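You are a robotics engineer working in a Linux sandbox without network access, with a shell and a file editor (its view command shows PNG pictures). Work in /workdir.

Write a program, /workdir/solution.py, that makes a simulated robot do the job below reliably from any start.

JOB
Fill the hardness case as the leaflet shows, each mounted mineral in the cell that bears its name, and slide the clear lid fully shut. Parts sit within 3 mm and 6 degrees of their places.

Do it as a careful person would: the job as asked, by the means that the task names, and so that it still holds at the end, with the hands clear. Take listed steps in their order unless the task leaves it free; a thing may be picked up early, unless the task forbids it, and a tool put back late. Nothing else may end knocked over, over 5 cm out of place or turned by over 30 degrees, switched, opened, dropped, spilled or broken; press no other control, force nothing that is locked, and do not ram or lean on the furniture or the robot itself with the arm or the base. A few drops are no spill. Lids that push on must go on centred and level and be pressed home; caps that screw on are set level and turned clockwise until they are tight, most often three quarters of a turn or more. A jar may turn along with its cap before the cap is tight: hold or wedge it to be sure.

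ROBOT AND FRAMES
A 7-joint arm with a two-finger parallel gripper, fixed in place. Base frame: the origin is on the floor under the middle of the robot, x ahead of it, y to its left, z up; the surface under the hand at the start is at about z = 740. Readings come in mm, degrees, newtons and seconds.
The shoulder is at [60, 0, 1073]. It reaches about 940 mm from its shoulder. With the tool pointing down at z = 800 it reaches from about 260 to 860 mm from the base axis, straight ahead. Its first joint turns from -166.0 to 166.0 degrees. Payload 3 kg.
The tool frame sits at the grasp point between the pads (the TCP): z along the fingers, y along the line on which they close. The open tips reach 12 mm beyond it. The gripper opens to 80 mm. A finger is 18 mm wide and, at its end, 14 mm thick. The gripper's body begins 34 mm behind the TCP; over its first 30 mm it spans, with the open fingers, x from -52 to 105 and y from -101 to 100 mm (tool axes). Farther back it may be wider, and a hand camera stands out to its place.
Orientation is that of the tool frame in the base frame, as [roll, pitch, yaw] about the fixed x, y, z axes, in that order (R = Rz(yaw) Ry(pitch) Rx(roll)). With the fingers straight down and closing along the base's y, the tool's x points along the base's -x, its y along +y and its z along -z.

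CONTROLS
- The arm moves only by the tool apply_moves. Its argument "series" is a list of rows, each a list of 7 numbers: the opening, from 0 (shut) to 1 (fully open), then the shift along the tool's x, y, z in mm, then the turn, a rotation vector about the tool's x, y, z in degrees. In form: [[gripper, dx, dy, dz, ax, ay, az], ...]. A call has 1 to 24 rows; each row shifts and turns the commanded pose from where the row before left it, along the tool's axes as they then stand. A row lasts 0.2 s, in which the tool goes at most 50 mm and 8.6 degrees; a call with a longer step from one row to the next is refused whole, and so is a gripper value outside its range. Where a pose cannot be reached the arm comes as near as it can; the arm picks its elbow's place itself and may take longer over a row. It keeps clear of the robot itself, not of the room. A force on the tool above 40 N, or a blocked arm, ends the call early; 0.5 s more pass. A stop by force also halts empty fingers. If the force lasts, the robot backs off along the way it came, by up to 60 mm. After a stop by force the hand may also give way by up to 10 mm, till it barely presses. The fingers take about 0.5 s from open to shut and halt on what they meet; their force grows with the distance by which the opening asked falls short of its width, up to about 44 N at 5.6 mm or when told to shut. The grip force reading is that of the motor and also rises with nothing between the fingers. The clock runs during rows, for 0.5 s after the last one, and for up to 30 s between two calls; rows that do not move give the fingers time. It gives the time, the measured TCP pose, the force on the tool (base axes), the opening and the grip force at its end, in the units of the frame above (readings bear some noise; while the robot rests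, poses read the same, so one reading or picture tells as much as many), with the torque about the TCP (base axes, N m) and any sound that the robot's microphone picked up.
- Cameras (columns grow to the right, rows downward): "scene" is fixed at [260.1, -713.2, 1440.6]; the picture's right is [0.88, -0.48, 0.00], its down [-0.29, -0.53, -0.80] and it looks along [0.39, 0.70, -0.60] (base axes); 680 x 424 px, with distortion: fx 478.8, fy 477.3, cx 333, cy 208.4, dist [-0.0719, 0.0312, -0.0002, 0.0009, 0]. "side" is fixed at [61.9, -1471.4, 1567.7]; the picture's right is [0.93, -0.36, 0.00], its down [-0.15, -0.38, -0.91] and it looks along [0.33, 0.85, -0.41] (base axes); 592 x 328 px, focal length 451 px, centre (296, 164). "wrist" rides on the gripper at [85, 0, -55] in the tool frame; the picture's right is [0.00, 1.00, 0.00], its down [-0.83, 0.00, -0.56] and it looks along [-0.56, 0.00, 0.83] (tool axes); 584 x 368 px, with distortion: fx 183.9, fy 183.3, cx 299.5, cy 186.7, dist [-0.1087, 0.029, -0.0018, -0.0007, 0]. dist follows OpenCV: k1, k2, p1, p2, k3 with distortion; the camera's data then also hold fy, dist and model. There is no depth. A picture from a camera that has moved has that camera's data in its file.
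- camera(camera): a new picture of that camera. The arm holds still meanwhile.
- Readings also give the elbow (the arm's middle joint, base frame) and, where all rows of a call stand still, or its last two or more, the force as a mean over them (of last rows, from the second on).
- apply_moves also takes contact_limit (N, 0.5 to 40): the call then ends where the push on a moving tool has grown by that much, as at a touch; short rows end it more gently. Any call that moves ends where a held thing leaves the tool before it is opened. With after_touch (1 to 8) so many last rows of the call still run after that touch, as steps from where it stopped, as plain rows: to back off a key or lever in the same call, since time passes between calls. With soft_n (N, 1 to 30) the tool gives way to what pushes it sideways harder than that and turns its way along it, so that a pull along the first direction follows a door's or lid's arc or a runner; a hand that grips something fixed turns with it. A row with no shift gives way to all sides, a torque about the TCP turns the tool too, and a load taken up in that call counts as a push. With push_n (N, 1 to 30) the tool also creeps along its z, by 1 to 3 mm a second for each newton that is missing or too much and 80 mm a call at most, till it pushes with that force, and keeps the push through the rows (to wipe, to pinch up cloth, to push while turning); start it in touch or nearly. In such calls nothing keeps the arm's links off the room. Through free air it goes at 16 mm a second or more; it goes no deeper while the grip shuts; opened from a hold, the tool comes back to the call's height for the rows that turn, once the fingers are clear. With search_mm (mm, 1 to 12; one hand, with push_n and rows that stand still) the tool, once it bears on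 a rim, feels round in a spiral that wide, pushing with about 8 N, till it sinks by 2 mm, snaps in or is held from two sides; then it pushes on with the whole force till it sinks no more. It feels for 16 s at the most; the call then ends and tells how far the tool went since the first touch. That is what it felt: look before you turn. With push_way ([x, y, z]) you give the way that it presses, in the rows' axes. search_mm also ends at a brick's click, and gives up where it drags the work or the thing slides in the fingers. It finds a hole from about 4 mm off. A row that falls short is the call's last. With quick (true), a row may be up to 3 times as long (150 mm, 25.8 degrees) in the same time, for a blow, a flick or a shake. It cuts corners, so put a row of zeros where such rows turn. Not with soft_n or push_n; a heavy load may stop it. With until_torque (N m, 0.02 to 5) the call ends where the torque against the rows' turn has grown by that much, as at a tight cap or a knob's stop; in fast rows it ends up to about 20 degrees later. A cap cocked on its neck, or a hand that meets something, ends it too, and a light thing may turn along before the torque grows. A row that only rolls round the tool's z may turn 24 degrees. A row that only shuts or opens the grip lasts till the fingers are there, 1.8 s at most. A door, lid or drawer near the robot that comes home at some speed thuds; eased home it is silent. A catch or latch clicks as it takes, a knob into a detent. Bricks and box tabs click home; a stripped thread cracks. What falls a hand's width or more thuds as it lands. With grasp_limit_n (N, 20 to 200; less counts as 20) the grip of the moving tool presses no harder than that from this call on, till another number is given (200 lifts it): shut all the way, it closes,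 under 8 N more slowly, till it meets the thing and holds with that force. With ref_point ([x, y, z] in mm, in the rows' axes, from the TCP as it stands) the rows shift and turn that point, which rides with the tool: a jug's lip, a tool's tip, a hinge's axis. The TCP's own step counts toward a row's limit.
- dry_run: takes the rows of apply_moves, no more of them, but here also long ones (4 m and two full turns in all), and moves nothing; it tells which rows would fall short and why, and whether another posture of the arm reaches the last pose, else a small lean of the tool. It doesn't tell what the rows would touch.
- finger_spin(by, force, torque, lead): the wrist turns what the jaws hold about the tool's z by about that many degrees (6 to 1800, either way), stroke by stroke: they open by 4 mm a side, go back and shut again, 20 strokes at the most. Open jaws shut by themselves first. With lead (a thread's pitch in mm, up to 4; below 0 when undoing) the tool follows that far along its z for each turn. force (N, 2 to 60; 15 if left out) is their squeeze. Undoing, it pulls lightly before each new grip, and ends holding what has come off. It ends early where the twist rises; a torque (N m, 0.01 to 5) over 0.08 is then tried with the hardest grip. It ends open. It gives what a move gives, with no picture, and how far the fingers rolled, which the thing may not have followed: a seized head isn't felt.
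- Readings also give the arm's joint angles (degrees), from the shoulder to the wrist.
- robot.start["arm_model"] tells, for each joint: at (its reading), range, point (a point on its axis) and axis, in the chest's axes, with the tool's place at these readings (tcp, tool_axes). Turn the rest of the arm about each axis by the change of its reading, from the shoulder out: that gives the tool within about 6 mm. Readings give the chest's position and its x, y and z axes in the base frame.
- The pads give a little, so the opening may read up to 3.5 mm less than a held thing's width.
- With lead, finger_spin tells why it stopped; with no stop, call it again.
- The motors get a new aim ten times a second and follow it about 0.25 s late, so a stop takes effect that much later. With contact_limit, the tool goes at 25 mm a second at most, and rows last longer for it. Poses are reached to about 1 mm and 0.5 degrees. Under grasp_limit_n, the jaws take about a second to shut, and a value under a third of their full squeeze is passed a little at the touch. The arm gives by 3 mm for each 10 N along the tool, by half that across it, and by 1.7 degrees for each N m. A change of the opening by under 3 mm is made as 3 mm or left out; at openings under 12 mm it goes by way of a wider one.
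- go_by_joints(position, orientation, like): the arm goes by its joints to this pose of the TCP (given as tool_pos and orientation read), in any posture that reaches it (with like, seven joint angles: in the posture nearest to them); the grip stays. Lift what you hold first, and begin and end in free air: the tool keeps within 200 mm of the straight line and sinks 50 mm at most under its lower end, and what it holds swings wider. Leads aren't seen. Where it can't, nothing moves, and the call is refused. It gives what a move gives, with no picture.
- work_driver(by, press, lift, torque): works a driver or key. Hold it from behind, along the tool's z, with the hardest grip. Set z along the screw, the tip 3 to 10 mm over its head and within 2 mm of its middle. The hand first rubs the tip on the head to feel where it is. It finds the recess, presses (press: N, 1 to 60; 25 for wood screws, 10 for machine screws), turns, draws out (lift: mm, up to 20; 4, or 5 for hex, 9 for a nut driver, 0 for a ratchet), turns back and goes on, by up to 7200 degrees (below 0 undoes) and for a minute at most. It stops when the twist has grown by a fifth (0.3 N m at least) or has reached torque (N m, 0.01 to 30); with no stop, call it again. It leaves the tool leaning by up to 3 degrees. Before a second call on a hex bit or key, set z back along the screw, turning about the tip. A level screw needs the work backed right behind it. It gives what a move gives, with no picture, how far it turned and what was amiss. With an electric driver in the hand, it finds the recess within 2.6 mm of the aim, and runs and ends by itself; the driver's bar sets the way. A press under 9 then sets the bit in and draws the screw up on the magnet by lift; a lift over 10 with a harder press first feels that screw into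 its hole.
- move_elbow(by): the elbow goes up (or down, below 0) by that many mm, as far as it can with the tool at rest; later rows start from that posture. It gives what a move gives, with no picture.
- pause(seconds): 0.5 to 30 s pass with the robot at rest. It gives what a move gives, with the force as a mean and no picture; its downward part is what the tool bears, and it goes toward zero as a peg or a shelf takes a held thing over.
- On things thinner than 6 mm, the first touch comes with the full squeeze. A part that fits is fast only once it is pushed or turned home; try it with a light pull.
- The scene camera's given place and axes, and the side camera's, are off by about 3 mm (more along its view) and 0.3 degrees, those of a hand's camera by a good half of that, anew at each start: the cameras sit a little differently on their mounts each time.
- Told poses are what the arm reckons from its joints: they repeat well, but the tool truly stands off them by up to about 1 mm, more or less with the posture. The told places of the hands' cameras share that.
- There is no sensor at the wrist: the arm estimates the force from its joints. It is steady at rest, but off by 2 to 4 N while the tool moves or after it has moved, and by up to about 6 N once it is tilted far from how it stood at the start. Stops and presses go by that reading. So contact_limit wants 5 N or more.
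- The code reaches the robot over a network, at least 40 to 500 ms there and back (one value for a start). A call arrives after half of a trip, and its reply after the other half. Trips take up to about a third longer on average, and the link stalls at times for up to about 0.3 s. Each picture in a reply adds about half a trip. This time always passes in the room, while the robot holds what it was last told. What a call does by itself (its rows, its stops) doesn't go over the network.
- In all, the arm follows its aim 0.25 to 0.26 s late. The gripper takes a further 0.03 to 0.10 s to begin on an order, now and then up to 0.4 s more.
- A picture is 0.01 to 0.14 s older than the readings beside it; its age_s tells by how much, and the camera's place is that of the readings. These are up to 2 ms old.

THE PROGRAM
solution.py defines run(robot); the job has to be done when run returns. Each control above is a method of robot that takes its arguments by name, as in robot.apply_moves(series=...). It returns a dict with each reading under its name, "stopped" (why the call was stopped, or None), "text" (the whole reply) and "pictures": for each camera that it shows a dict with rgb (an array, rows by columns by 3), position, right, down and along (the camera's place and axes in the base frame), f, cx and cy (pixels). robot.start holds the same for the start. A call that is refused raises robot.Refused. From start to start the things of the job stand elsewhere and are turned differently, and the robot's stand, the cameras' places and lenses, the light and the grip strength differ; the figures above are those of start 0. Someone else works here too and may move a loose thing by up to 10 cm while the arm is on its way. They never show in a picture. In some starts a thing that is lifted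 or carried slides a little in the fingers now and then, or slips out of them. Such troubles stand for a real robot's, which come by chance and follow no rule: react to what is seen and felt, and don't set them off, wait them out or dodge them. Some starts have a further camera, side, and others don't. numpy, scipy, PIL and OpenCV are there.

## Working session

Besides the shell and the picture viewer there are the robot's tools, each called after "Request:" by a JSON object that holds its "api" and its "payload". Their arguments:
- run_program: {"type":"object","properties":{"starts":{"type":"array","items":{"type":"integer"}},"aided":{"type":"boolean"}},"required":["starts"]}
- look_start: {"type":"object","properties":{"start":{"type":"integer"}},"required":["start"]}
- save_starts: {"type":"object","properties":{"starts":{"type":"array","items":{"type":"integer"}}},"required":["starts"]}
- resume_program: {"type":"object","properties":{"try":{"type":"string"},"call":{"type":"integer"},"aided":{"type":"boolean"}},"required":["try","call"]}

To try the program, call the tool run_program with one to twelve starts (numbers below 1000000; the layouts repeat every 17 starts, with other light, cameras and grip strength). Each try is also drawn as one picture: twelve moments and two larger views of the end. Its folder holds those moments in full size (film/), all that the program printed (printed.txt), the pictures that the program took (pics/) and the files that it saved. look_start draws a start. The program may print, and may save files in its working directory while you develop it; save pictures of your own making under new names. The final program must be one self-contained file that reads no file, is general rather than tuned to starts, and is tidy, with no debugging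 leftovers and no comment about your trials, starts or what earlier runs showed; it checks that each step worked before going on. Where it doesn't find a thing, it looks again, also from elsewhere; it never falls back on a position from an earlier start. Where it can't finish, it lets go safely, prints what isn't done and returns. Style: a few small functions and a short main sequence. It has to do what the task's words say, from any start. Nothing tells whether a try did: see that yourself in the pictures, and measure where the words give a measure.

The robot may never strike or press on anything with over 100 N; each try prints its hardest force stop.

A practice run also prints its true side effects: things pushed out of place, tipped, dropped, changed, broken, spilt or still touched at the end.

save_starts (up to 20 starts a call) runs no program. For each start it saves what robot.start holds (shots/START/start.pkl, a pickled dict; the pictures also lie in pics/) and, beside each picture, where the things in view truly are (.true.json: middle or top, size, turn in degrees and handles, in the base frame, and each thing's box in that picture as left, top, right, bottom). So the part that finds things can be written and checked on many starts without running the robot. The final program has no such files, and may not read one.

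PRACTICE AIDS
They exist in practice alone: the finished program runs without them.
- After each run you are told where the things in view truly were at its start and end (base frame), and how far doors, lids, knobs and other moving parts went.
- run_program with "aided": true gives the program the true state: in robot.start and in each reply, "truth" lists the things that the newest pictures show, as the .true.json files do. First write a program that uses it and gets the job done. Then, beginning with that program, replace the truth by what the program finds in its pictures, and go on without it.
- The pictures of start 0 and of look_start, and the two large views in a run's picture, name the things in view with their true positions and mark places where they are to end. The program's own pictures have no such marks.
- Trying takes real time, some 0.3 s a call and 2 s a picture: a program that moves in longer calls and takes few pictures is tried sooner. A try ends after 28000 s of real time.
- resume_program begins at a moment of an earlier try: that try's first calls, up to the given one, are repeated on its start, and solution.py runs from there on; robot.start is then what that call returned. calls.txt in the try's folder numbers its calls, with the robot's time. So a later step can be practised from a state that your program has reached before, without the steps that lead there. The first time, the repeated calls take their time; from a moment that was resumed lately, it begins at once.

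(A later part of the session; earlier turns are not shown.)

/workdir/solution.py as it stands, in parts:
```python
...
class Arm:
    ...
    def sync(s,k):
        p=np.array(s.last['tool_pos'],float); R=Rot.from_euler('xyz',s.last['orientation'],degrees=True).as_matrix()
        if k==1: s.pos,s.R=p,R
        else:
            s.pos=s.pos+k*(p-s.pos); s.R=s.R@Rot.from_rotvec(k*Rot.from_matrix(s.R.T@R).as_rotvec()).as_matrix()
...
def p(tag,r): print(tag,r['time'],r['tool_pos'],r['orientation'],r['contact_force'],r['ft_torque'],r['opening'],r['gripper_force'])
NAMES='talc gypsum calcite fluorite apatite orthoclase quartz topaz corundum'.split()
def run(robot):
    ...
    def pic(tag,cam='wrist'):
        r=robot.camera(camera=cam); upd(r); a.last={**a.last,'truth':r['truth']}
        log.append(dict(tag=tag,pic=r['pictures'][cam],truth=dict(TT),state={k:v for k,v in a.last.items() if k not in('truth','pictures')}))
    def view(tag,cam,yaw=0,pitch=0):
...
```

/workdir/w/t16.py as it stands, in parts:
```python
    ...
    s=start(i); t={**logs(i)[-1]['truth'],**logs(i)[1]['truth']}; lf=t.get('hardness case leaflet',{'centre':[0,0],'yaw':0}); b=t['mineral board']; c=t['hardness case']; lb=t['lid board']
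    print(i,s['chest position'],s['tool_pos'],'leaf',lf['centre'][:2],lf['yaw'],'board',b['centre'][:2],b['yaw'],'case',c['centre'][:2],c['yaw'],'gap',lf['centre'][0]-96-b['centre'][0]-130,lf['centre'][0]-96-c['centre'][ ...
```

View /workdir/w/a.png

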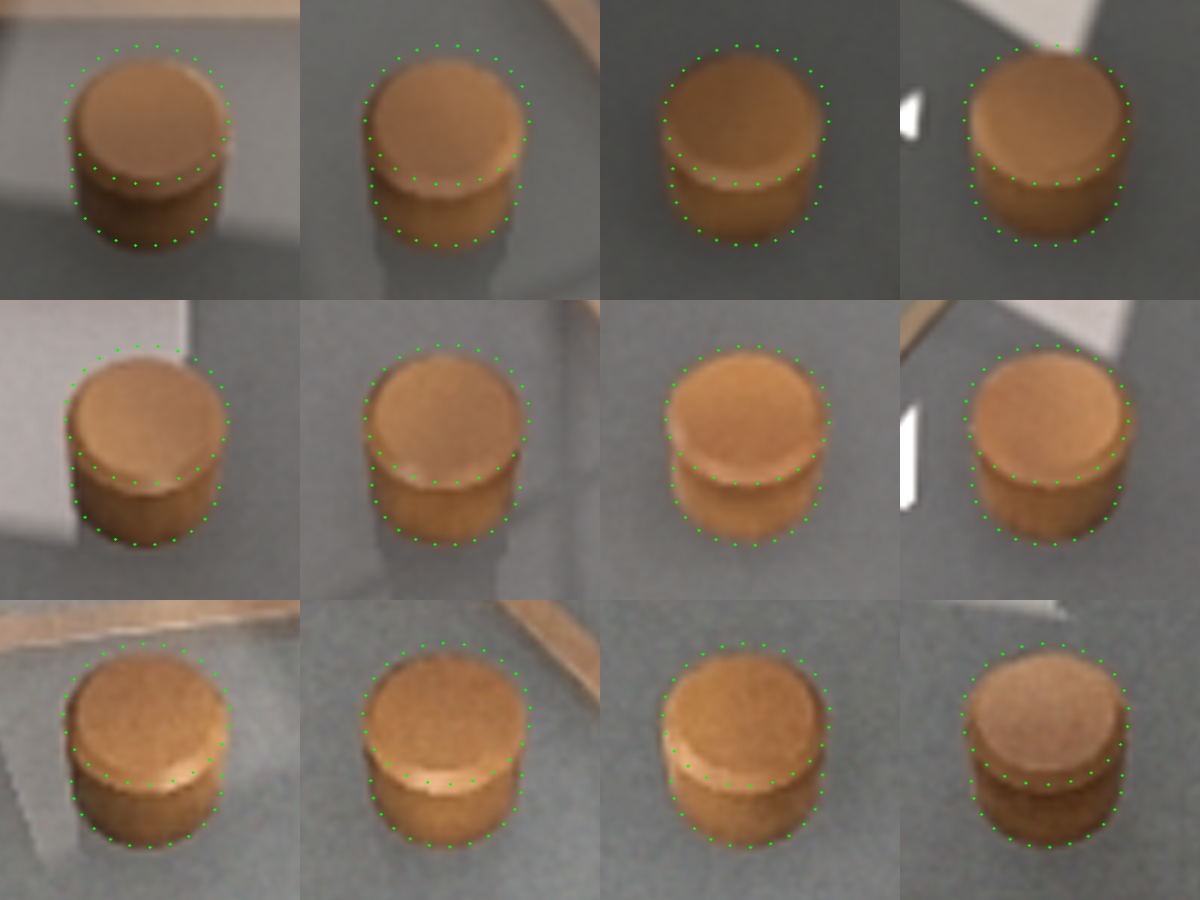

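```bash
mkdir -p /workdir/d; cd /workdir/d; cat > main.py <<'E'
"""Fills the hardness case with the nine mounted minerals and slides its clear lid shut.

Things are found by laying edge models over the wrist camera's pictures. Poses are 4 x 4 matrices (mm, degrees).
The hand's frame sits at the TCP with z up the fingers and x pointing away from the camera. The case's frame lies
on the table under its middle, with x toward the first row and the lid's slot at -y. A mount's frame is at the
middle of its block, the lid's on its pane under the knob, with x the way it slides.
"""
import itertools

import cv2
import numpy as np
from numpy.linalg import inv, norm
from scipy.optimize import least_squares
from scipy.spatial.transform import Rotation

TABLE = 740.
TRAVEL = TABLE + 102
SHOULDER = np.array([60, 0, 1073.])
EYE = np.array([-85, 0, 55.])
GREY, WOOD, GREEN = np.array([[1 / 3, 1 / 3, 1 / 3], [1.5, 0, -1.5], [-1, 2, -1]])

# Each mineral's colour against its white block (log red/green, log blue/green, log green), in the order of the cells.
TINTS = {'talc': (-.13, -.16, -.19), 'gypsum': (.01, 0, -.09), 'calcite': (.40, -.77, -.45),
         'fluorite': (.32, .69, -1.15), 'apatite': (-.74, .08, -.54), 'orthoclase': (.28, -.06, -.42),
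         'quartz': (.13, -.11, -.88), 'topaz': (.09, -.74, -.15), 'corundum': (.88, .22, -1.3)}
CELLS = {name: (58 * (1 - i // 3), 58 * (1 - i % 3), 20) for i, name in enumerate(TINTS)}
# Row by row as on the leaflet; the outer cells come first, as the hand leans over the middle to clear the walls.
ORDER = sorted(CELLS, key=lambda name: (-CELLS[name][0], CELLS[name][1] == 0))
LEANS = {58: 7, 0: 2, -58: -4}
BLOCK_WIDTH, KNOB_WIDTH, BLOCK_OPENING = 33, 23.5, 40
LID_SHUT, LID_LEVEL = -4, 57.2


class Setback(Exception):
    """A step didn't work out."""


def check(condition, trouble):
    if not condition:
        raise Setback(trouble)


# ---------------------------------------------------------------- geometry

def frame(x=0., y=0., z=0., yaw=0., pitch=0., roll=0.):
    pose = np.eye(4)
    pose[:3, :3] = Rotation.from_euler('xyz', [roll, pitch, yaw], degrees=True).as_matrix()
    pose[:3, 3] = x, y, z
    return pose


def from_step(step):
    pose = frame(*step[:3])
    pose[:3, :3] = Rotation.from_rotvec(step[3:], degrees=True).as_matrix()
    return pose


def to_step(pose):
    return np.r_[pose[:3, 3], Rotation.from_matrix(pose[:3, :3]).as_rotvec(degrees=True)]


def apply(pose, points):
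    return np.asarray(points, float) @ pose[:3, :3].T + pose[:3, 3]


def raised(pose, height):
    """The pose, lifted to at least that height."""
    return frame(z=max(0, height - pose[2, 3])) @ pose


def heading(pose):
    return np.degrees(np.arctan2(pose[1, 0], pose[0, 0]))


def bearing(pose):
    return np.degrees(np.arctan2(pose[1, 3], pose[0, 3] - SHOULDER[0]))


def tilt(pose):
    return np.degrees(np.arccos(np.clip(pose[2, 2], -1, 1)))


def apart(a, b):
    return norm(a[:3, 3] - b[:3, 3])


def boxes(pose, spans):
    """Solids from spans (x0, x1, y0, y1, z0, z1) in a frame."""
    into = inv(pose)
    return [(into, np.array(span[0::2], float), np.array(span[1::2], float)) for span in spans]


def hidden(eye, points, solids):
    covered = np.zeros(points.shape[:-1], bool)
    for into, low, high in solids:
        start = apply(into, eye)
        way = apply(into, points) - start + 1e-9
        a, b = (low - start) / way, (high - start) / way
        enter, leave = np.minimum(a, b).max(-1), np.maximum(a, b).min(-1)
        covered |= (enter < leave) & (enter < 1) & (leave > 0)
    return covered


def clearance(points, solids):
    """The least distance from the points to the solids, below zero inside one."""
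    into, low, high = map(np.array, zip(*solids))
    local = points @ into[:, :3, :3].transpose(0, 2, 1) + into[:, None, :3, 3]
    beyond = np.maximum(low[:, None] - local, local - high[:, None])
    return (norm(np.maximum(beyond, 0), axis=-1) + np.minimum(beyond.max(-1), 0)).min()


# ---------------------------------------------------------------- shapes

def edge(a, b, dark=(0, 0, 0), spacing=4., channel=GREY):
    """Samples of an edge: place, extent, the side that is darker (zero for either) and the colour mix to see it in."""
    a, b = np.array(a, float), np.array(b, float)
    count = max(1, round(norm(b - a) / spacing))
    points = a + (np.arange(count)[:, None] + .5) / count * (b - a)
    return np.stack(np.broadcast_arrays(points, (b - a) / count, np.array(dark, float), channel), 1)


def outline(x0, x1, y0, y1, z, dark=1, spacing=4., channel=GREY):
    """A level rectangle that is darker outside (1), inside (-1) or on either side (0)."""
    return np.vstack([edge((x, y0, z), (x, y1, z), (out, 0, 0), spacing, channel) for x, out in ((x0, -dark), (x1, dark))] +
                     [edge((x0, y, z), (x1, y, z), (0, out, 0), spacing, channel) for y, out in ((y0, -dark), (y1, dark))])


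def turned(edges, yaw):
    return np.concatenate([apply(frame(yaw=yaw), edges[:, :3]), edges[:, 3:]], 1)


def all_round(times, *edges):
    return np.vstack([turned(np.vstack(edges), 360 * k / times) for k in range(times)])


def ring(radius, z):
    return all_round(24, edge((radius, -1.5, z), (radius, 1.5, z), (1, 0, 0), 3, WOOD))


FLIP = frame(pitch=180)
WALLS = [(-108, -100.7, -108, 108, 1, 62.5), (100.7, 108, -108, 108, 1, 62.5),
         (-108, 108, 100.7, 108, 1, 62.5), (-108, 108, -108, -100.7, 1, 52.5), (-108, 108, -108, 108, 1, 15)]
BLOCK_BODY = [(-16.7, 16.7, -16.7, 16.7, -9.7, 9.2), (-12, 12, -12, 12, 9, 23)]
MOUNT_ROOM = [(-17.5, 17.5, -17.5, 17.5, -10, 10), (-14, 14, -14, 14, 10, 26)]
KNOB_BODY = [(-8, 8, -8, 8, 0, 17), (-10.5, 10.5, -4, 4, 0, 17), (-4, 4, -10.5, 10.5, 0, 17)]

LABELS = np.vstack([outline(x + 19.5, x + 31, y - 26.7, y + 26.7, 16) for x, y, _ in CELLS.values()])
BLOCK_TOP = outline(-17, 17, -17, 17, 9.5, spacing=3)
KNOB_TOP = ring(12, 17.6)
LEAFLET_FOOT = edge((0, -210, 1), (0, 210, 1), (-1, 0, 0))

# A model is a thing's edges and the boxes with which it hides them.
CASE = np.vstack([LABELS, outline(-100, 100, -100, 100, 16, -1)] +
                 [edge((x, -85, 62.7), (x, 95, 62.7)) for x in (-108.7, -100, 100, 108.7)] +
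                 [edge((-95, y, z), (95, y, z)) for y, z in ((108.7, 62.7), (100, 62.7), (-100, 52.8), (-108.7, 52.8))]), WALLS
BOARD = np.vstack([outline(-130, 130, -125, 125, 12, 1, 4, WOOD), outline(-125, 125, -120, 120, 12, -1, 4, WOOD)]), []
MOUNT = all_round(4, edge((17, -17, 9.5), (17, 17, 9.5), (1, 0, 0), 3), edge((17, -17, -10), (17, 17, -10), spacing=3),
                  edge((17, 17, -9), (17, 17, 9), spacing=3), edge((17, -13, 6.5), (17, 13, 6.5), (0, 0, -1), 6),
                  edge((17, -13, -1.7), (17, 13, -1.7), (0, 0, 1), 6)), BLOCK_BODY
HELD_MOUNT = np.vstack([edge((-17, -17, -10), (-17, 17, -10), (0, 0, -1), 2), edge((17, -17, 10), (17, 17, 10), (1, 0, 0), 2)] +
                       [edge((-17, y, -9), (-17, y, 9), (0, y, 0), 2) for y in (-17, 17)] +
                       [edge((-16, y, 10), (16, y, 10), (0, y, 0), 2) for y in (-17, 17)]), BLOCK_BODY
KNOB = np.vstack([KNOB_TOP, ring(11.4, -.3)]), KNOB_BODY
PANE = outline(-103.75, 103.75, -103.75, 103.75, -.5, 1, 10, GREEN), KNOB_BODY


def hand_spans(opening):
    """Boxes round the parts of the hand that the camera sees."""
    spans = [(-21, 25, -102, 102, 33, 100)]
    for inner, outer, low, high in ((-1, 17, -13, 7), (2, 22, 7, 17), (8, 28, 17, 34)):
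        inner, outer = opening / 2 + inner, opening / 2 + outer
        spans += [(-11, 11, inner, outer, low, high), (-11, 11, -outer, -inner, low, high)]
    return spans


def hand_skin(opening):
    """Points on the fingers, the gripper's body and the camera."""
    heights = np.arange(-12, 34, 4)
    section = [(0, -12), (5, -12), (10, -12), *zip(np.interp(heights, (-12, 8, 24), (14.5, 17, 26.4)), heights)]
    fingers = [(x, side * (opening / 2 + y), z) for x in (-9, -3, 3, 9) for side in (-1, 1) for y, z in section]
    body = [(x, y, z) for x, z in ((-25, 46), (-18, 34), (0, 34), (18, 34), (25, 46)) for y in np.arange(-102, 103, 6)]
    profile = ((30, 47), (41, 47), (52, 47), (52, 84), (-60, 62), (-80, 56), (-95, 50), (-101, 58), (-107, 68), (-107, 90))
    return np.array(fingers + body + [(x, y, z) for x, z in profile for y in (-15, -5, 5, 15)], float)


# ---------------------------------------------------------------- seeing

class View:
    """A picture from the wrist camera, with the hand's pose at the time."""

    def __init__(self, picture, hand, opening, camera_error):
        self.picture, self.hand = picture, hand
        self.rgb = cv2.GaussianBlur(picture['rgb'].astype(np.float32), (0, 0), .6)
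        self.told = frame(*picture['position'])
        self.told[:3, :3] = Rotation.from_matrix(np.c_[picture['right'], picture['down'], picture['along']]).as_matrix()
        self.pose = self.told @ camera_error
        self.cover = boxes(hand, hand_spans(opening + 3))

    def pixels(self, points):
        lens = self.picture
        local = apply(inv(self.pose), points)
        x, y = np.moveaxis(local[..., :2] / np.maximum(local[..., 2:], 1), -1, 0)
        k1, k2, p1, p2, k3 = lens.get('dist', np.zeros(5))
        r = x * x + y * y
        gain = 1 + r * (k1 + r * (k2 + r * k3))
        x, y = x * gain + 2 * p1 * x * y + p2 * (r + 2 * x * x), y * gain + p1 * (r + 2 * y * y) + 2 * p2 * x * y
        return np.stack([lens['f'] * x + lens['cx'], lens.get('fy', lens['f']) * y + lens['cy']], -1) - .5

    def sees(self, points, solids=()):
        pixels = self.pixels(points)
        inside = ((pixels > 3) & (pixels < np.array(self.rgb.shape[1::-1]) - 4)).all(-1)
        return inside & ~hidden(self.pose[:3, 3], points, self.cover + list(solids))

    def colours(self, pixels):
        grid = pixels.reshape(-1, pixels.shape[-2], 2).astype(np.float32)
        return cv2.remap(self.rgb, grid, None, cv2.INTER_LINEAR, borderMode=cv2.BORDER_REPLICATE).reshape(*pixels.shape[:-1], 3)


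def edge_profiles(view, edges, pose, solids, offsets, faint):
    """How edge-like the picture is across each visible sample, and how a change of pose shifts the sample."""
    edges = edges[view.sees(apply(pose, edges[:, 0]), solids)]
    if not len(edges):
        return np.zeros((0, len(offsets))), np.zeros((0, 6))
    points, extent, dark, channel = edges.transpose(1, 0, 2)
    pixels = view.pixels(apply(pose, points))
    along = view.pixels(apply(pose, points + extent / 2)) - view.pixels(apply(pose, points - extent / 2))
    across = along[:, ::-1] * [1, -1] / (norm(along, axis=1, keepdims=True) + 1e-9)
    slope = np.stack([((view.pixels(apply(pose, points + .1 * axis)) - pixels) * across).sum(-1) * 10 for axis in np.eye(3)], -1)
    strip = np.arange(offsets[0] - 1, offsets[-1] + 1.1, .5)[:, None] * across[:, None]
    rgb = np.mean([view.colours((pixels + k * along)[:, None] + strip) for k in (-.4, -.2, 0, .2, .4)], 0)
    fall = (rgb[:, :-4] - rgb[:, 4:]) / (rgb.mean((1, 2), keepdims=True) + 20)
    side = np.sign((slope * dark).sum(-1))[:, None]
    strength = np.where(side == 0, np.sqrt((fall ** 2).mean(-1)), np.maximum((fall * channel[:, None]).sum(-1) * side, 0))
    ridge = np.maximum(strength - .85 * cv2.dilate(strength, np.ones((1, 5))), 0) / .15
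    ridge[:, [0, -1]] = 0
    return ridge / (strength + faint), np.c_[slope, np.radians(np.cross(points, slope))]


def fit(model, guess, views, spread, solids=(), faint=.06):
    """The pose about `spread` from the guess that lays a model on the pictures, and the share of its edges seen there."""
    pose, spread = guess, np.array(spread, float)
    draws = np.random.default_rng(0).uniform(-1, 1, (1500, 6)) * spread * np.linspace(0, 1, 1500)[:, None] ** .3
    for reach in (24, 4, 3):
        offsets = np.arange(-reach, reach + .1, .5)
        found = [edge_profiles(view, model[0], pose, boxes(pose, model[1]) + list(solids), offsets, faint) for view in views]
        profile, slope = map(np.vstack, zip(*found))
        if len(profile) < 12:
            return guess, 0.
        step, so_far = np.zeros(6), to_step(inv(guess) @ pose)
        if pose is guess:
            hits = np.clip((slope @ draws.T + reach) * 2 + .5, 0, len(offsets) - 1).astype(int)
            step = draws[np.take_along_axis(cv2.GaussianBlur(profile, (13, 1), 2.5), hits, 1).sum(0).argmax()]
        for width in (2, 1.5, 1.2, 1, 1, 1)[0 if pose is guess else 2:]:
            weight = profile * np.exp(-.5 * ((offsets - (slope @ step)[:, None]) / width) ** 2)
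            mass = weight.sum(1)
            aim, trust = weight @ offsets / (mass + 1e-9), mass ** 2 / (mass ** 2 + .5)
            step = np.linalg.solve(slope.T * trust @ slope + np.diag(4 / spread ** 2), slope.T * trust @ aim - 4 * so_far / spread ** 2)
        pose = pose @ from_step(step)
    return pose, trust.mean()


def best(fits):
    return max(fits, key=lambda found: found[1])


def scan(edges, views, centre, size, z, yaws, solids=(), count=1, cell=2., faint=.04):
    """The likeliest poses of a flat model at height z, up to `size` (x, y) from a centre, with their scores."""
    xs, ys = (centre[k, 3] + np.arange(-size[k], size[k], cell) for k in (0, 1))
    grid = np.stack(np.broadcast_arrays(xs[:, None], ys, z + edges[0, 0, 2]), -1)
    falls, weights = 0, 1e-6
    for view in views:
        rgb = view.colours(view.pixels(grid))
        fall = -np.array(np.gradient(cv2.GaussianBlur(rgb @ edges[0, 3], (0, 0), .7))) / (cv2.blur(rgb.mean(-1), (5, 5)) + 20)
        coarse = grid[::3, ::3]
        weight = cv2.resize(view.sees(coarse, solids) * (300 / norm(coarse - view.pose[:3, 3], axis=-1)) ** 4, rgb.shape[1::-1])
        falls, weights = falls + fall / (np.hypot(*fall) + faint) * weight, weights + weight
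    falls = (falls / weights).astype(np.float32)
    half, scores = int(norm(edges[:, 0, :2], axis=1).max() / cell) + 2, []
    for yaw in yaws:
        points, _, dark, _ = turned(edges, yaw).transpose(1, 0, 2)
        kernel = np.zeros((2 * half + 1, 2 * half + 1, 2), np.float32)
        np.add.at(kernel, tuple(np.rint(points[:, :2] / cell + half).astype(int).T), dark[:, :2] / len(edges))
        scores.append(sum(cv2.filter2D(falls[k], -1, kernel[..., k], borderType=cv2.BORDER_CONSTANT) for k in (0, 1)))
    score, which, found = np.max(scores, 0), np.argmax(scores, 0), []
    for _ in range(count):
        i, j = np.unravel_index(score.argmax(), score.shape)
        found.append((frame(xs[i], ys[j], z, yaws[which[i, j]]), score[i, j]))
        cv2.circle(score, (int(j), int(i)), int(28 / cell), -1, -1)
    return found


def identify(pose, views, solids):
    """The name of the mineral on a mount, by its colour; None if it is like none."""
    stone = apply(pose, [(r * np.cos(a), r * np.sin(a), 15) for r in (2, 4.5, 7) for a in np.radians(np.arange(0, 360, 30))])
    block = apply(pose, [(x * a, y * b, 9.5) for x in (-1, 1) for y in (-1, 1) for a, b in ((14, 14), (14.5, 11), (11, 14.5))])
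    ratios = []
    for view in views:
        shown = view.sees(block, boxes(pose, BLOCK_BODY) + solids)
        if view.sees(stone, solids).all() and shown.sum() > 3:
            colour, white = (np.median(view.colours(view.pixels(points)), 0) + 5 for points in (stone, block[shown]))
            ratios.append(np.log(colour / white))
    if not ratios:
        return None
    red, green, blue = np.mean(ratios, 0)
    misses = {name: norm((np.array([red - green, blue - green, green]) - tint) * [1, 1, .35]) for name, tint in TINTS.items()}
    name = min(misses, key=misses.get)
    return name if misses[name] < .2 + .25 * norm(TINTS[name][:2]) else None


def bevel_evidence(view, lid, corner):
    """Weighted evidence, and its weight, that the long side of the bevel at a corner of the pane runs along its x."""
    x, y = np.mgrid[-15:5:.25, -15:5:.25]
    patch = apply(lid, np.stack([corner[0] * (103.75 + x), corner[1] * (103.75 + y), 0 * x - .5], -1))
    if not view.sees(patch[::10, ::10]).all():
        return 0., 0.
    pixels = view.pixels(patch)
    scale = abs(np.linalg.det([pixels[-1, 40] - pixels[0, 40], pixels[40, -1] - pixels[40, 0]])) ** .5 / 20
    shape = cv2.GaussianBlur(((x < 0) & (y < 0) & (x / 6.6 + y / 3.3 < -1)) * 1., (0, 0), 4 * max(.5, 1.2 / scale))
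    mean = (shape + shape.T) / 2
    dx, dy = np.gradient(mean)
    terms = np.stack([mean, shape - mean, 0 * x + 1, x, y, dx, dy, np.gradient(dx)[0], np.gradient(dy)[1]], -1).reshape(-1, 9)
    gains, rest = np.linalg.lstsq(terms, view.colours(pixels).reshape(-1, 3) @ np.c_[GREY, GREEN / 2], rcond=None)[:2]
    weight = gains[0] / (rest + 1e-6) * len(terms) / inv(terms.T @ terms)[1, 1] * scale ** 2 / 128
    return weight @ gains[1], weight @ gains[0]


def calibrate(views, cases):
    """The camera's error on its mount that makes several sightings of the case agree, the case, and the worst miss."""
    marks = list(itertools.product((-70, 70), (-70, 70), (16, 50)))

    def misses(values):
        error, case = from_step(values[:6]), frame(*values[6:])
        gaps = [apply(view.told @ error @ inv(view.pose) @ seen, marks) - apply(case, marks) for view, seen in zip(views, cases)]
        return np.r_[np.ravel(gaps), values[:3] * .5, values[3:6] * 4, (values[8] - TABLE) * 1.6]

    result = least_squares(misses, np.r_[np.zeros(6), cases[0][:3, 3], heading(cases[0])])
    return from_step(result.x[:6]), frame(*result.x[6:]), abs(result.fun[:-7]).max()


# ---------------------------------------------------------------- the arm

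def coordinates(hand):
    """Place, yaw, pitch and roll, with the yaw counted within the wrist's range."""
    roll, pitch, yaw = Rotation.from_matrix(hand[:3, :3]).as_euler('xyz', degrees=True)
    return np.r_[hand[:3, 3], bearing(hand) + (yaw - bearing(hand) + 135) % 360 - 135, pitch, roll]


def stretch(hand):
    """The distance from the shoulder to the wrist."""
    flange = apply(hand, (0, 0, 207)) - SHOULDER
    along = flange @ hand[:3, 2]
    return np.hypot(norm(flange - along * hand[:3, 2]) - 88, along)


def twist(hand):
    """How far the wrist is turned from the middle of its range."""
    return abs(coordinates(hand)[3] - bearing(hand) - 45)


def reachable(hand):
    return stretch(hand) < 703 and twist(hand) < 150


class Arm:
    def __init__(self, robot):
        self.robot, self.reply = robot, robot.start
        self.aim, self.opening, self.camera_error = self.pose, 80, np.eye(4)

    @property
    def pose(self):
        return frame(*self.reply['tool_pos'], *self.reply['orientation'][::-1]) @ FLIP

    def holds(self, width):
        return self.opening == 0 and abs(self.reply['opening'] - width) < 3

    def move(self, goal, step=40, **options):
        """Goes straight to a pose, `step` mm a row, and tells whether it got there."""
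        start, end = coordinates(self.aim), coordinates(goal)
        count = int(max(norm(end[:3] - start[:3]) / step, abs(end - start)[3:].sum() / 8)) + 1
        path = [frame(*point) @ FLIP for point in np.linspace(start, end, count + 1)] + [goal @ FLIP]
        rows = [[self.opening / 80, *to_step(inv(a) @ b).tolist()] for a, b in zip(path, path[1:])]
        for first in range(0, len(rows), 24):
            self.reply = self.robot.apply_moves(series=rows[first:first + 24], **options)
            if self.reply['stopped']:
                break
        miss = to_step(inv(goal) @ self.pose)
        arrived = not self.reply['stopped'] and norm(miss) < 4
        self.aim = goal @ from_step(.3 * miss) if arrived else self.pose
        return arrived

    def go(self, goal, step=40):
        """A move through free air, which has to arrive."""
        arrived = self.move(goal, step) or not self.reply['stopped'] and self.move(goal, step)
        check(arrived, self.reply['stopped'] or 'a pose is out of reach')

    def rise(self):
        if self.aim[2, 3] < TRAVEL - 3:
            self.go(raised(self.aim, TRAVEL), 15)

    def travel(self, goal):
        """Goes up, then over everything to a pose, or to above it if it is low."""
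        self.rise()
        self.go(raised(goal, TRAVEL), 25 if self.opening == 0 else 45)

    def grip(self, opening):
        self.opening = opening
        self.reply = self.robot.apply_moves(series=[[opening / 80, 0, 0, 0, 0, 0, 0]])

    def release(self, opening):
        self.grip(opening)
        self.move(self.aim @ frame(z=18), 6)
        self.rise()

    def picture(self):
        return View(self.robot.camera(camera='wrist')['pictures']['wrist'], self.pose, self.reply['opening'], self.camera_error)


# ---------------------------------------------------------------- what is where

class Scene:
    def __init__(self, arm):
        self.arm = arm
        self.case = self.board = self.leaflet = None
        self.loose, self.seated = {}, set()
        self.carried = None

    def cell(self, name):
        return self.case @ frame(*CELLS[name])

    def mounts(self, but=None):
        poses = {**self.loose, **{name: self.cell(name) for name in self.seated}}
        return [box for name, pose in poses.items() if name != but for box in boxes(pose, MOUNT_ROOM)]

    def solids(self, but=None):
        """What may hide a thing from the camera."""
        return self.mounts(but) + ([] if self.case is None else boxes(self.case, WALLS))

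    def obstacles(self, but=None):
        """What the hand must keep off."""
        solids = self.solids(but) + boxes(frame(z=TABLE), [(0, 2000, -2000, 2000, -100, 0)])
        if self.board is not None:
            solids += boxes(self.board, [(-130, 130, -125, 125, 0, 11)])
            solids += boxes(self.leaflet @ frame(pitch=34), [(0, 80, -250, 250, 0, 330)])
        return solids

    def look(self, place, turn, back, height, pitch=0):
        """A picture from `back` mm short of a place and `height` over the table, or from as near there as is safe."""
        hand = frame(*place[:2, 3], TABLE + height, bearing(place) + turn) @ frame(-back, pitch=pitch) @ frame(*-EYE)
        while stretch(hand) > 695 or clearance(apply(hand, hand_skin(80)), self.obstacles()) < 12:
            hand[:3, 3] += .02 * (SHOULDER - hand[:3, 3])
        self.arm.travel(hand)
        return self.arm.picture()

    def track_case(self, views, solids=()):
        case, support = fit(CASE, self.case, views, (5, 5, 1, .3, .3, 3), self.mounts() + list(solids))
        if support > .5:
            self.case = frame(*case[:3, 3], heading(case))
        return support > .5

    def find_case(self):
        places = [(frame(650, y), 380) for y in (0, -200, 200)]
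        for place, height in places if self.case is None else [(self.case, 260)] + places:
            view = self.look(place, 0, 120, height, 15)
            for guess, _ in scan(LABELS, [view], place, (260, 320), TABLE, np.arange(-45, 46, 3), count=5):
                case, support = fit(CASE, guess, [view], (5, 5, 3, 1, 1, 3))
                if support > .45:
                    self.case = case
                    if self.track_case([self.look(case, 0, 60, 185, 10)]):
                        return
        raise Setback('the case is not in sight')

    def calibrate(self):
        views = [self.look(self.case, turn, back, 175, pitch) for turn, back, pitch in ((-70, 75, 0), (0, 75, 0), (0, 40, 20), (70, 75, 0))]
        cases, supports = zip(*(fit(CASE, self.case, [view], (6, 6, 4, 1, 1, 3)) for view in views))
        error, case, miss = calibrate(views, cases)
        check(min(supports) > .5 and miss < 1.5, 'the views of the case disagree')
        self.arm.camera_error, self.case = error, case

    def find_board(self):
        """Finds the board beside the case, and the leaflet behind them."""
        beside = self.case @ frame(30, 250)
        views = [self.look(place, 0, 140, 280, 15) for place in (self.case, beside)]
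        solids = self.solids()
        guess, _ = scan(BOARD[0], views, beside, (320, 320), TABLE, np.arange(-30, 31, 2), solids)[0]
        board, support = fit(BOARD, guess, views, (3, 3, .1, .1, .1, 2), solids)
        check(support > .35, 'the board is not in sight')
        foot = scan(LEAFLET_FOOT, views, self.case @ frame(270), (160, 500), TABLE, np.arange(-15, 16, 1.5), solids, cell=3)
        self.board, self.leaflet = board, foot[0][0]

    def survey(self, place, size, height):
        """Looks all round a place and notes the mounts that stand there."""
        views = [self.look(place, turn, .45 * height, height, 12) for turn in (-75, 0, 75, 150)]
        solids, found = boxes(self.case, WALLS), {}
        for z in (TABLE + 10, TABLE + 19):
            for guess, score in scan(BLOCK_TOP, views, place, (size, size), z, np.arange(0, 90, 7.5), solids, 14, 1.5):
                near = sorted(views, key=lambda view: apart(view.pose, guess))[:3]
                pose, support = fit(MOUNT, guess, near, (3, 3, 5, 5, 5, 5), solids) if score > .2 else (guess, 0)
                name = identify(pose, near, solids) if support > .4 else None
                if name and name not in self.seated and support > found.get(name, (None, 0))[1]:
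                    found[name] = pose, support
        self.loose.update({name: pose for name, (pose, _) in found.items()})

    def find_mount(self, name, last_seen):
        """Looks for a mount where it was last seen, then farther and farther afield."""
        self.loose.pop(name, None)
        self.seated.discard(name)
        wider = [self.board @ frame(x, y) for x, y in ((0, 0), (-130, 130), (60, 150), (-130, -130))]
        for place, size, height in [(last_seen, 150, 190)] + [(place, 260, 230) for place in wider + [self.case]]:
            self.survey(place, size, height)
            if name in self.loose:
                return
        raise Setback(f'the {name} is not in sight')

    def is_seated(self, name, views):
        """Whether the views show the mount level on the floor of its cell."""
        pose, support = fit(MOUNT, self.cell(name), views, (3, 3, 5, 10, 10, 4), self.solids(name))
        off = abs(to_step(inv(self.cell(name)) @ pose))
        return support > .4 and (off < (2, 2, 1.8, 4, 4, 4)).all() and identify(pose, views, self.solids(name)) == name


# ---------------------------------------------------------------- the mounts

def choose(options, obstacles):
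    """Of (cost, hand pose) pairs, the cheapest that is in reach and has room, with that room in mm."""
    skin, chosen = hand_skin(BLOCK_OPENING), (np.inf, None, -np.inf)
    for cost, hand in sorted(options, key=lambda option: option[0]):
        if cost > chosen[0]:
            break
        if reachable(hand) and reachable(raised(hand, TRAVEL)):
            room = clearance(apply(hand, skin), obstacles)
            cost += 12 * max(0, 3 - room) + 200 * max(0, .5 - room)
            if cost < chosen[0]:
                chosen = cost, hand, room
    return chosen[1:]


def plan_grip(scene, name):
    """The hand's pose for gripping two sides of a mount's block, as nearly from its top as can be."""
    options = []
    for turn, pitch, roll in itertools.product(range(0, 360, 90), range(-180, 180, 6), (0, -6, 6, -12, 12)):
        hand = scene.loose[name] @ frame(yaw=turn) @ frame(pitch=pitch) @ frame(roll=roll)
        if tilt(hand) < 45:
            cost = 25 * (pitch != 0) + .7 * abs(pitch) + 2.5 * abs(roll) + abs(twist(hand) - 35) / 10
            options += [(cost + 2 * abs(shift) + 4 * abs(height - 12), hand @ frame(shift, 0, height))
                        for shift in (0, -4, 4, -8, 8) for height in (12, 15 if abs(pitch) < 40 else 7)]
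    return choose(options, scene.obstacles(name))


def pick(scene, name):
    """Takes a last look at a mount, grips and lifts it."""
    arm = scene.arm
    hand, room = plan_grip(scene, name)
    check(room > -1, f'the fingers have no room at the {name}')
    held = inv(hand) @ scene.loose[name]
    arm.opening = 80
    arm.travel(hand)
    view, solids = arm.picture(), scene.solids(name)
    pose, support = fit(MOUNT, scene.loose[name], [view], (5, 5, 3, 3, 3, 6), solids)
    check(support > .42 and identify(pose, [view], solids) in (name, None), f'the {name} is not where it was')
    scene.loose[name] = pose
    hand = pose @ inv(held)
    arm.opening = BLOCK_OPENING
    arm.go(raised(hand, TRAVEL))
    check(arm.move(hand, 5, contact_limit=8) or apart(arm.pose, hand) < 3, f'the fingers met something on the way to the {name}')
    held = inv(arm.pose) @ pose
    arm.grip(0)
    check(arm.holds(BLOCK_WIDTH), f'the fingers missed the {name}')
    del scene.loose[name]
    square = frame(yaw=90 * round(np.degrees(np.arctan2(-held[1, 0], held[1, 1])) / -90))
    held = held @ inv(square)
    scene.carried = name, frame(held[0, 3], 0, held[2, 3], pitch=np.degrees(np.arctan2(held[0, 2], held[2, 2])))
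    arm.rise()


def measure_held(scene, view):
    """The carried mount's pose in the hand, where it may have slid."""
    name, held = scene.carried
    pose, support = fit(HELD_MOUNT, view.hand @ held, [view], (2, 1.5, 10, .3, 1, .3), scene.solids())
    if support > .4:
        scene.carried = name, inv(view.hand) @ pose
    return scene.carried[1]


def line_up(scene, target):
    """Brings the carried mount to a pose in the case's frame, by a picture of both; False if the case has gone."""
    arm = scene.arm
    for _ in range(3):
        arm.go(scene.case @ target @ inv(scene.carried[1]), 12)
        view = arm.picture()
        held = measure_held(scene, view)
        if not scene.track_case([view], boxes(view.hand @ held, MOUNT_ROOM)):
            return False
        if apart(view.hand @ held, scene.case @ target) < 2.5:
            return True
    return False


def place(scene):
    """Lowers the carried mount into its cell and lets go once it has sunk to the floor."""
    arm, name = scene.arm, scene.carried[0]
    x, y, z = CELLS[name]
    lean = LEANS[y]
    floor = z + 17 * abs(np.sin(np.radians(lean)))
    for dx, dy in ((0, 0), (0, 0), (.9, 0), (-.9, 0), (0, .9), (0, -.9), (.9, .9), (-.9, -.9), (.9, -.9), (-.9, .9)):
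        def target(height, aside=0.):
            return frame(x + dx, y + dy + aside, floor + height, roll=lean)

        if arm.aim[2, 3] > TRAVEL - 5:
            arm.travel(scene.case @ target(0) @ inv(scene.carried[1]))
        if not (line_up(scene, target(TRAVEL - TABLE - 12 - floor)) and line_up(scene, target(32))):
            scene.find_case()
            continue
        for height, aside in ((14, lean / 8), (8, lean / 8), (2.5, lean / 8), (-.5, 0)):
            arm.aim = arm.pose
            if not arm.move(scene.case @ target(height, aside) @ inv(scene.carried[1]), 6 if height > 10 else 2, contact_limit=6):
                break
        check(arm.holds(BLOCK_WIDTH), f'the {name} slipped out')
        if (inv(scene.case) @ arm.pose @ scene.carried[1])[2, 3] < floor + 2.2:
            scene.carried = None
            arm.release(BLOCK_OPENING - 1)
            return
        arm.go(frame(z=12) @ arm.aim, 6)
    raise Setback(f'the {name} does not go into its cell')


def free_spots(scene):
    """Level places in easy reach, on the board or beside it, with room round them."""
    others = scene.solids()
    for x, y in itertools.product(range(-170, 91, 20), range(-90, 171, 20)):
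        beyond = max(abs(x) - 127, abs(y) - 122)
        spot = scene.board @ frame(x, y, 9 * (beyond < 0))
        room = clearance(apply(spot, [(0, 0, 12)]), others)
        if abs(beyond) > 32 and room > 32 and 440 < norm(spot[:2, 3]) < 740:
            yield max(0, 70 - room) + apart(spot, scene.arm.pose) / 20, spot


def set_aside(scene):
    """Puts the carried mount down on a free spot, as upright as the hand can hold it."""
    arm, (name, held) = scene.arm, scene.carried
    corners = list(itertools.product((-17, 17), (-17, 17), (-10, 10))) + list(itertools.product((-9, 9), (-9, 9), (24,)))
    options = []
    for cost, spot in sorted(free_spots(scene), key=lambda option: option[0])[:12]:
        for turn, pitch in itertools.product(range(-90, 181, 30), range(-44, 45, 4)):
            hand = frame(yaw=bearing(spot) + turn, pitch=pitch)
            mount = hand @ held
            hand[:3, 3] = spot[:3, 3] - (*mount[:2, 3], apply(mount, corners)[:, 2].min())
            options.append((cost + 2 * tilt(mount) + abs(turn) / 15, hand))
    hand, room = choose(options, scene.obstacles())
    check(room > -1, f'there is no room to put the {name} down')
    arm.travel(hand)
    arm.move(frame(z=20) @ hand, 5, contact_limit=6) and arm.move(frame(z=-3) @ hand, 2, contact_limit=6)
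    scene.carried = None
    arm.release(BLOCK_OPENING + 6)
    return hand @ held


def seat(scene, name):
    """Gets one mount into its cell, wherever it turns up on the way."""
    arm, last_seen = scene.arm, scene.loose.get(name, scene.cell(name))
    for _ in range(8):
        try:
            if name not in scene.loose:
                scene.find_mount(name, last_seen)
            last_seen = scene.loose[name]
            pick(scene, name)
            if tilt(scene.carried[1]) > 4:
                last_seen = set_aside(scene)
                continue
            place(scene)
            last_seen = scene.cell(name)
            views = [scene.look(last_seen, turn, 70, 160) for turn in (0, 70)]
            if not scene.track_case(views):
                scene.find_case()
            check(scene.is_seated(name, views), f'the {name} does not sit in its cell')
            scene.seated.add(name)
            return
        except Setback as trouble:
            print(f'Trying again: {trouble}')
            if scene.carried:
                last_seen = set_aside(scene) if arm.holds(BLOCK_WIDTH) else arm.pose
            scene.carried = None
            scene.loose.pop(name, None)
            arm.release(BLOCK_OPENING)
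    raise Setback(f'the {name} could not be seated')


def fill_case(scene):
    """Seats the mounts in order, and goes over them again until a look at the whole case finds them all in place."""
    for _ in range(3):
        for name in ORDER:
            if name not in scene.seated:
                seat(scene, name)
        scene.find_case()
        views = [scene.look(scene.case, turn, 60, 180, 10) for turn in (-60, 0, 90)]
        if scene.track_case(views):
            scene.seated = {name for name in ORDER if scene.is_seated(name, views)}
            if len(scene.seated) == len(ORDER):
                return
    raise Setback('not all the mounts stay in their cells')


# ---------------------------------------------------------------- the lid

def fit_lid(knob, views, solids):
    """The pane round a knob, up to a quarter turn, or None."""
    knob, support = fit(KNOB, knob, views, (8, 8, 10, .1, .1, .1), solids, .15)
    if support < .45:
        return None
    for leans in ([(0, 0)], itertools.product((-12, 0, 12), repeat=2)):
        starts = [knob @ frame(z=9, pitch=pitch, roll=roll) @ frame(z=-9, yaw=yaw) for pitch, roll in leans for yaw in range(0, 90, 9)]
        lid, support = best(fit(PANE, start, views, (1, 1, 1, 7, 7, 6), solids, .03) for start in starts)
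        if support > .25:
            return fit((np.vstack([PANE[0], KNOB[0]]), KNOB_BODY), lid, views, (2, 2, 2, 2, 2, 2), solids, .03)[0]
    return None


def orient_lid(scene, lid, views):
    """Turns the lid's frame so that x is the way it slides, which the bevels at its corners tell."""
    corners = list(itertools.product((-1, 1), repeat=2))
    for corner in sorted(corners, key=lambda corner: norm(apply(lid, (*np.multiply(corner, 100), 0))[:2])):
        evidence, weight = np.sum([bevel_evidence(view, lid, each) for view in views for each in corners], 0)
        if abs(evidence) > 4 * np.sqrt(weight):
            break
        inward = heading(lid) + np.degrees(np.arctan2(-corner[1], -corner[0])) - bearing(lid)
        views = views + [scene.look(lid, np.clip((inward + 135) % 360 - 135, -100, 190), 135, lid[2, 3] - TABLE + 135)]
    evidence, _ = np.sum([bevel_evidence(view, lid, each) for view in views for each in corners], 0)
    return lid if evidence > 0 else lid @ frame(yaw=90)


def find_lid(scene, last_seen):
    solids = scene.mounts()
    for place in [last_seen] + [scene.case @ frame(x, y) for x, y in ((0, -300), (-80, -420), (0, -120), (0, 300))]:
        view = scene.look(place, 0, 110, 290, 15)
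        knobs = [scan(KNOB_TOP, [view], place, (220, 220), TABLE + z, [0], solids, faint=.15)[0] for z in (5, 20, 38, 57, 67)]
        knob, score = best(knobs)
        if score > .3:
            views = [scene.look(knob, turn, 85, knob[2, 3] - TABLE + 160) for turn in (-60, 0, 60)]
            knob, _ = best(scan(KNOB_TOP, views, knob, (60, 60), TABLE + z, [0], solids, faint=.15)[0] for z in range(4, 75, 7))
            lid = fit_lid(knob, views, solids)
            if lid is not None:
                return lid, views
    raise Setback('the lid is not in sight')


def in_slot(scene, lid):
    x, y, z = (inv(scene.case) @ lid)[:3, 3]
    return abs(x) < 5 and y > -190 and abs(z - LID_LEVEL + 2) < 5 and abs((heading(lid) - heading(scene.case) + 45) % 90 - 45) < 5


def grip_lid(scene, lid):
    """Takes a last look at the knob and grips it, with the camera facing the way the lid slides."""
    arm = scene.arm
    hand = min((lid @ frame(z=14.5, yaw=turn) for turn in (0, 180)), key=lambda hand: abs(coordinates(hand)[3] - 80))
    arm.opening = 60
    arm.travel(raised(hand, hand[2, 3] + 50))
    knob, support = fit(KNOB, hand @ frame(z=-14.5), [arm.picture()], (4, 4, .3, .1, .1, .1), faint=.15)
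    check(support > .45, 'the lid is not where it was')
    hand = knob @ frame(z=14.5)
    arm.opening = 44
    check(arm.move(hand, 5, contact_limit=8) or apart(arm.pose, hand) < 2, 'the fingers met something on the way to the knob')
    held = inv(arm.pose) @ knob
    arm.grip(0)
    check(arm.holds(KNOB_WIDTH), 'the fingers missed the knob')
    scene.carried = 'lid', frame(held[0, 3], 0, held[2, 3])


def knob_in_hand(view, guess):
    knob, support = fit(KNOB, view.hand @ guess, [view], (.5, .5, 10, .1, .1, .1), faint=.15)
    check(support > .35, 'the knob is not seen between the fingers')
    return inv(view.hand) @ knob


def slide_lid(scene, stages):
    """Takes the held lid through stages (y, height over the slot), checking at each on the grip and on the case."""
    arm, gripped = scene.arm, scene.carried[1]
    seen = knob_in_hand(arm.picture(), gripped)
    for y, height in stages:
        for _ in range(3):
            target, before = frame(0, y, LID_LEVEL + height, 90), scene.case
            hand = scene.case @ target @ inv(scene.carried[1])
            if height > 20:
                arm.travel(hand)
            else:
                check(arm.move(hand, 5, contact_limit=14), arm.reply['stopped'] or 'the slot is out of reach')
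            check(arm.holds(KNOB_WIDTH), 'the lid slipped out')
            view = arm.picture()
            slid = knob_in_hand(view, seen)[2, 3] - seen[2, 3]
            scene.carried = 'lid', frame(z=slid) @ gripped
            check(scene.track_case([view], boxes(view.hand @ scene.carried[1], KNOB_BODY)), 'the case has moved')
            off = (inv(scene.case @ target) @ view.hand @ scene.carried[1])[:3, 3]
            if (abs(off) < (5, 2, 1.5 if height < 20 else 20)).all():
                break


def lid_is_shut(scene):
    views = [scene.look(scene.case, turn, 70, 200, 5) for turn in (90, 0)]
    shut = scene.case @ frame(0, LID_SHUT, LID_LEVEL)
    if not scene.track_case(views, boxes(shut, KNOB_BODY)):
        return False
    knob, support = fit(KNOB, shut, views, (4, 4, 5, .1, .1, .1), faint=.15)
    off = (inv(scene.case) @ knob)[:3, 3] - (0, LID_SHUT, LID_LEVEL)
    return support > .4 and (abs(off) < (2.5, 1.5, 2.5)).all()


def shut_lid(scene):
    arm, lid = scene.arm, scene.case @ frame(0, -300)
    for _ in range(5):
        try:
            lid, views = find_lid(scene, lid)
            if in_slot(scene, lid):
                start = (inv(scene.case) @ lid)[1, 3]
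                lid = lid @ frame(yaw=90 * round((heading(scene.case) + 90 - heading(lid)) / 90))
                stages = [(y, .2) for y in (-170, -90) if y > start]
            else:
                lid = orient_lid(scene, lid, views)
                stages = [(-245, 30), (-222, 2.4), (-199, 2.4), (-186, .8), (-165, .2), (-90, .2)]
            grip_lid(scene, lid)
            slide_lid(scene, stages + [(LID_SHUT + 3, .2)])
            scene.carried = None
            arm.release(50)
            lid = scene.case
            check(lid_is_shut(scene), 'the lid is not fully shut')
            return
        except Setback as trouble:
            print(f'Trying again: {trouble}')
            raise
    raise Setback('the lid could not be shut')


def run(robot):
    arm = Arm(robot)
    scene = Scene(arm)
    try:
        scene.find_case()
        scene.calibrate()
        scene.find_board()
        scene.survey(scene.board, 260, 230)
        fill_case(scene)
        shut_lid(scene)
        print('Done: all nine minerals sit in their cells and the lid is shut.')
    except Setback as trouble:
        print(f'Not done: {trouble}')
E
cat > tail.py <<'E'


# ======== dev tail
import pickle as _pk, functools as _ft, traceback as _tb
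np.set_printoptions(suppress=True, linewidth=200, precision=1)
_LOG = []; _TXT = open('dev.txt', 'w'); _T = {}; _S = {}
def _w(*a): print('%6.1f' % _S['arm'].reply['time'] if 'arm' in _S else '', *a, file=_TXT, flush=True)
def _c(P): return np.r_[P[:3, 3], Rotation.from_matrix(P[:3, :3]).as_euler('xyz', degrees=True)[::-1]].round(1)
def _tr(n):
    t = _T.get(n) or _T.get('mounted ' + n)
    return t and (t['centre'][:2], t['foot_top_z'], t['yaw'], t['tilt'])
_print = print
def print(*a, **k):
    _print(*a, **k)
    if 'file' not in k: _w('PRINT', *a)
class _Robot:
    def __init__(s, r): s.r = r; s.start = r.start; s.Refused = r.Refused; s.n = 0
    def __getattr__(s, k):
        def call(**kw):
            out = getattr(s.r, k)(**kw); s.n += 1
            for t in out.get('truth') or []: _T[t['name']] = t
            if out.get('stopped'): _w('   stop', s.n, out['stopped'][:60], out['tool_pos'], out['contact_force'], out['opening'])
            return out
        return call
_pic = Arm.picture
def _picture(s):
    _S['arm'] = s; v = _pic(s); v.id = len(_LOG)
    ok, png = cv2.imencode('.png', v.picture['rgb'])
    _LOG.append(dict(pic={**v.picture, 'rgb': png}, hand=v.hand, opening=s.reply['opening'], err=s.camera_error, truth=dict(_T), call=s.robot.n,
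                     stack=[f.name for f in _tb.extract_stack() if not f.name.startswith(('_', '<'))][-5:]))
    return v
Arm.picture = _picture
_fit = fit
_NM = {id(globals()[n]): n for n in ('CASE', 'BOARD', 'MOUNT', 'HELD_MOUNT', 'KNOB', 'PANE')}
def fit(model, guess, views, spread, *a, **k):
    P, s = _fit(model, guess, views, spread, *a, **k)
    who = _tb.extract_stack()[-2].name
    if who not in ('survey',) and not (_NM.get(id(model)) == 'PANE' and s < .25):
        _w('   fit', who, _NM.get(id(model)), [v.id for v in views], _c(P), 'd', to_step(inv(guess) @ P), '%.2f' % s)
    return P, s
def _wrap(owner, name, after):
    get, put = (owner.get, owner.__setitem__) if isinstance(owner, dict) else (lambda n: getattr(owner, n), lambda n, f: setattr(owner, n, f))
    f = get(name)
    if f is None: return
    def g(*a, **k):
        r = f(*a, **k); _w(name, *after(r, *a, **k)); return r
    put(name, g)
_G = globals()
_wrap(Scene, 'find_case', lambda r, s, *a: (_c(s.case), _tr('hardness case')))
_wrap(Scene, 'calibrate', lambda r, s: (to_step(s.arm.camera_error).round(2), _c(s.case), _tr('hardness case')))
_wrap(Scene, 'find_board', lambda r, s: (_c(s.board), _tr('mineral board'), _c(s.leaflet), _tr('hardness case leaflet')))
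_wrap(Scene, 'survey', lambda r, s, *a: ('\n' + '\n'.join('          %s %s %s' % (n, _c(P), _tr(n)) for n, P in s.loose.items()),))
_wrap(Scene, 'is_seated', lambda r, s, n, v: (n, r, _c(s.cell(n))[:2], _tr(n)))
_wrap(_G, 'plan_grip', lambda r, s, n: (n, r[0] is not None and (_c(r[0]), _c(inv(s.loose[n]) @ r[0])), round(r[1], 1), _tr(n)))
_wrap(_G, 'pick', lambda r, s, n: (n, _c(s.carried[1]), _c(s.arm.pose), _tr(n)))
_wrap(_G, 'measure_held', lambda r, s, v: (_c(r), _c(v.hand @ r), _tr(s.carried[0])))
_wrap(_G, 'set_aside', lambda r, s: (_c(r),))
_wrap(_G, 'find_lid', lambda r, s, *a: (_c(r[0]), _tr('sliding lid')))
_wrap(_G, 'orient_lid', lambda r, s, *a: (_c(r), _tr('sliding lid')))
_wrap(_G, 'slide_lid', lambda r, s, *a: (_tr('sliding lid'), _tr('hardness case')))
_wrap(_G, 'lid_is_shut', lambda r, s: (r, _tr('sliding lid'), _tr('hardness case')))
_mv = Arm.move
def _move(s, goal, step=40, **o):
    _S['arm'] = s; r = _mv(s, goal, step, **o)
    if o or not r: _w('   move', s.robot.n, r, _c(goal), 'miss', (s.pose - goal)[:3, 3], s.reply['contact_force'])
    return r
Arm.move = _move
_run = run
def run(robot):
    try: _run(_Robot(robot))
    except Exception: _w(_tb.format_exc()); raise
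    finally: _pk.dump(_LOG, open('log.pkl', 'wb'))
E
cat > build.sh <<'E'
#!/bin/bash
cd /workdir/d; cat main.py tail.py "$@" > ../solution.py; python -m py_compile ../solution.py && echo built; rm -rf ../__pycache__
E
chmod +x build.sh; ./build.sh; python -c "
import sys; sys.path.insert(0,'.'); import main; print(main.ORDER)"; df -h /workdir | tail -1; du -sh ../runs
```

```text
built
['talc', 'calcite', 'gypsum', 'fluorite', 'orthoclase', 'apatite', 'quartz', 'corundum', 'topaz']
/dev/vda        252G  2.9G   79G   4% /
529M	../runs
```

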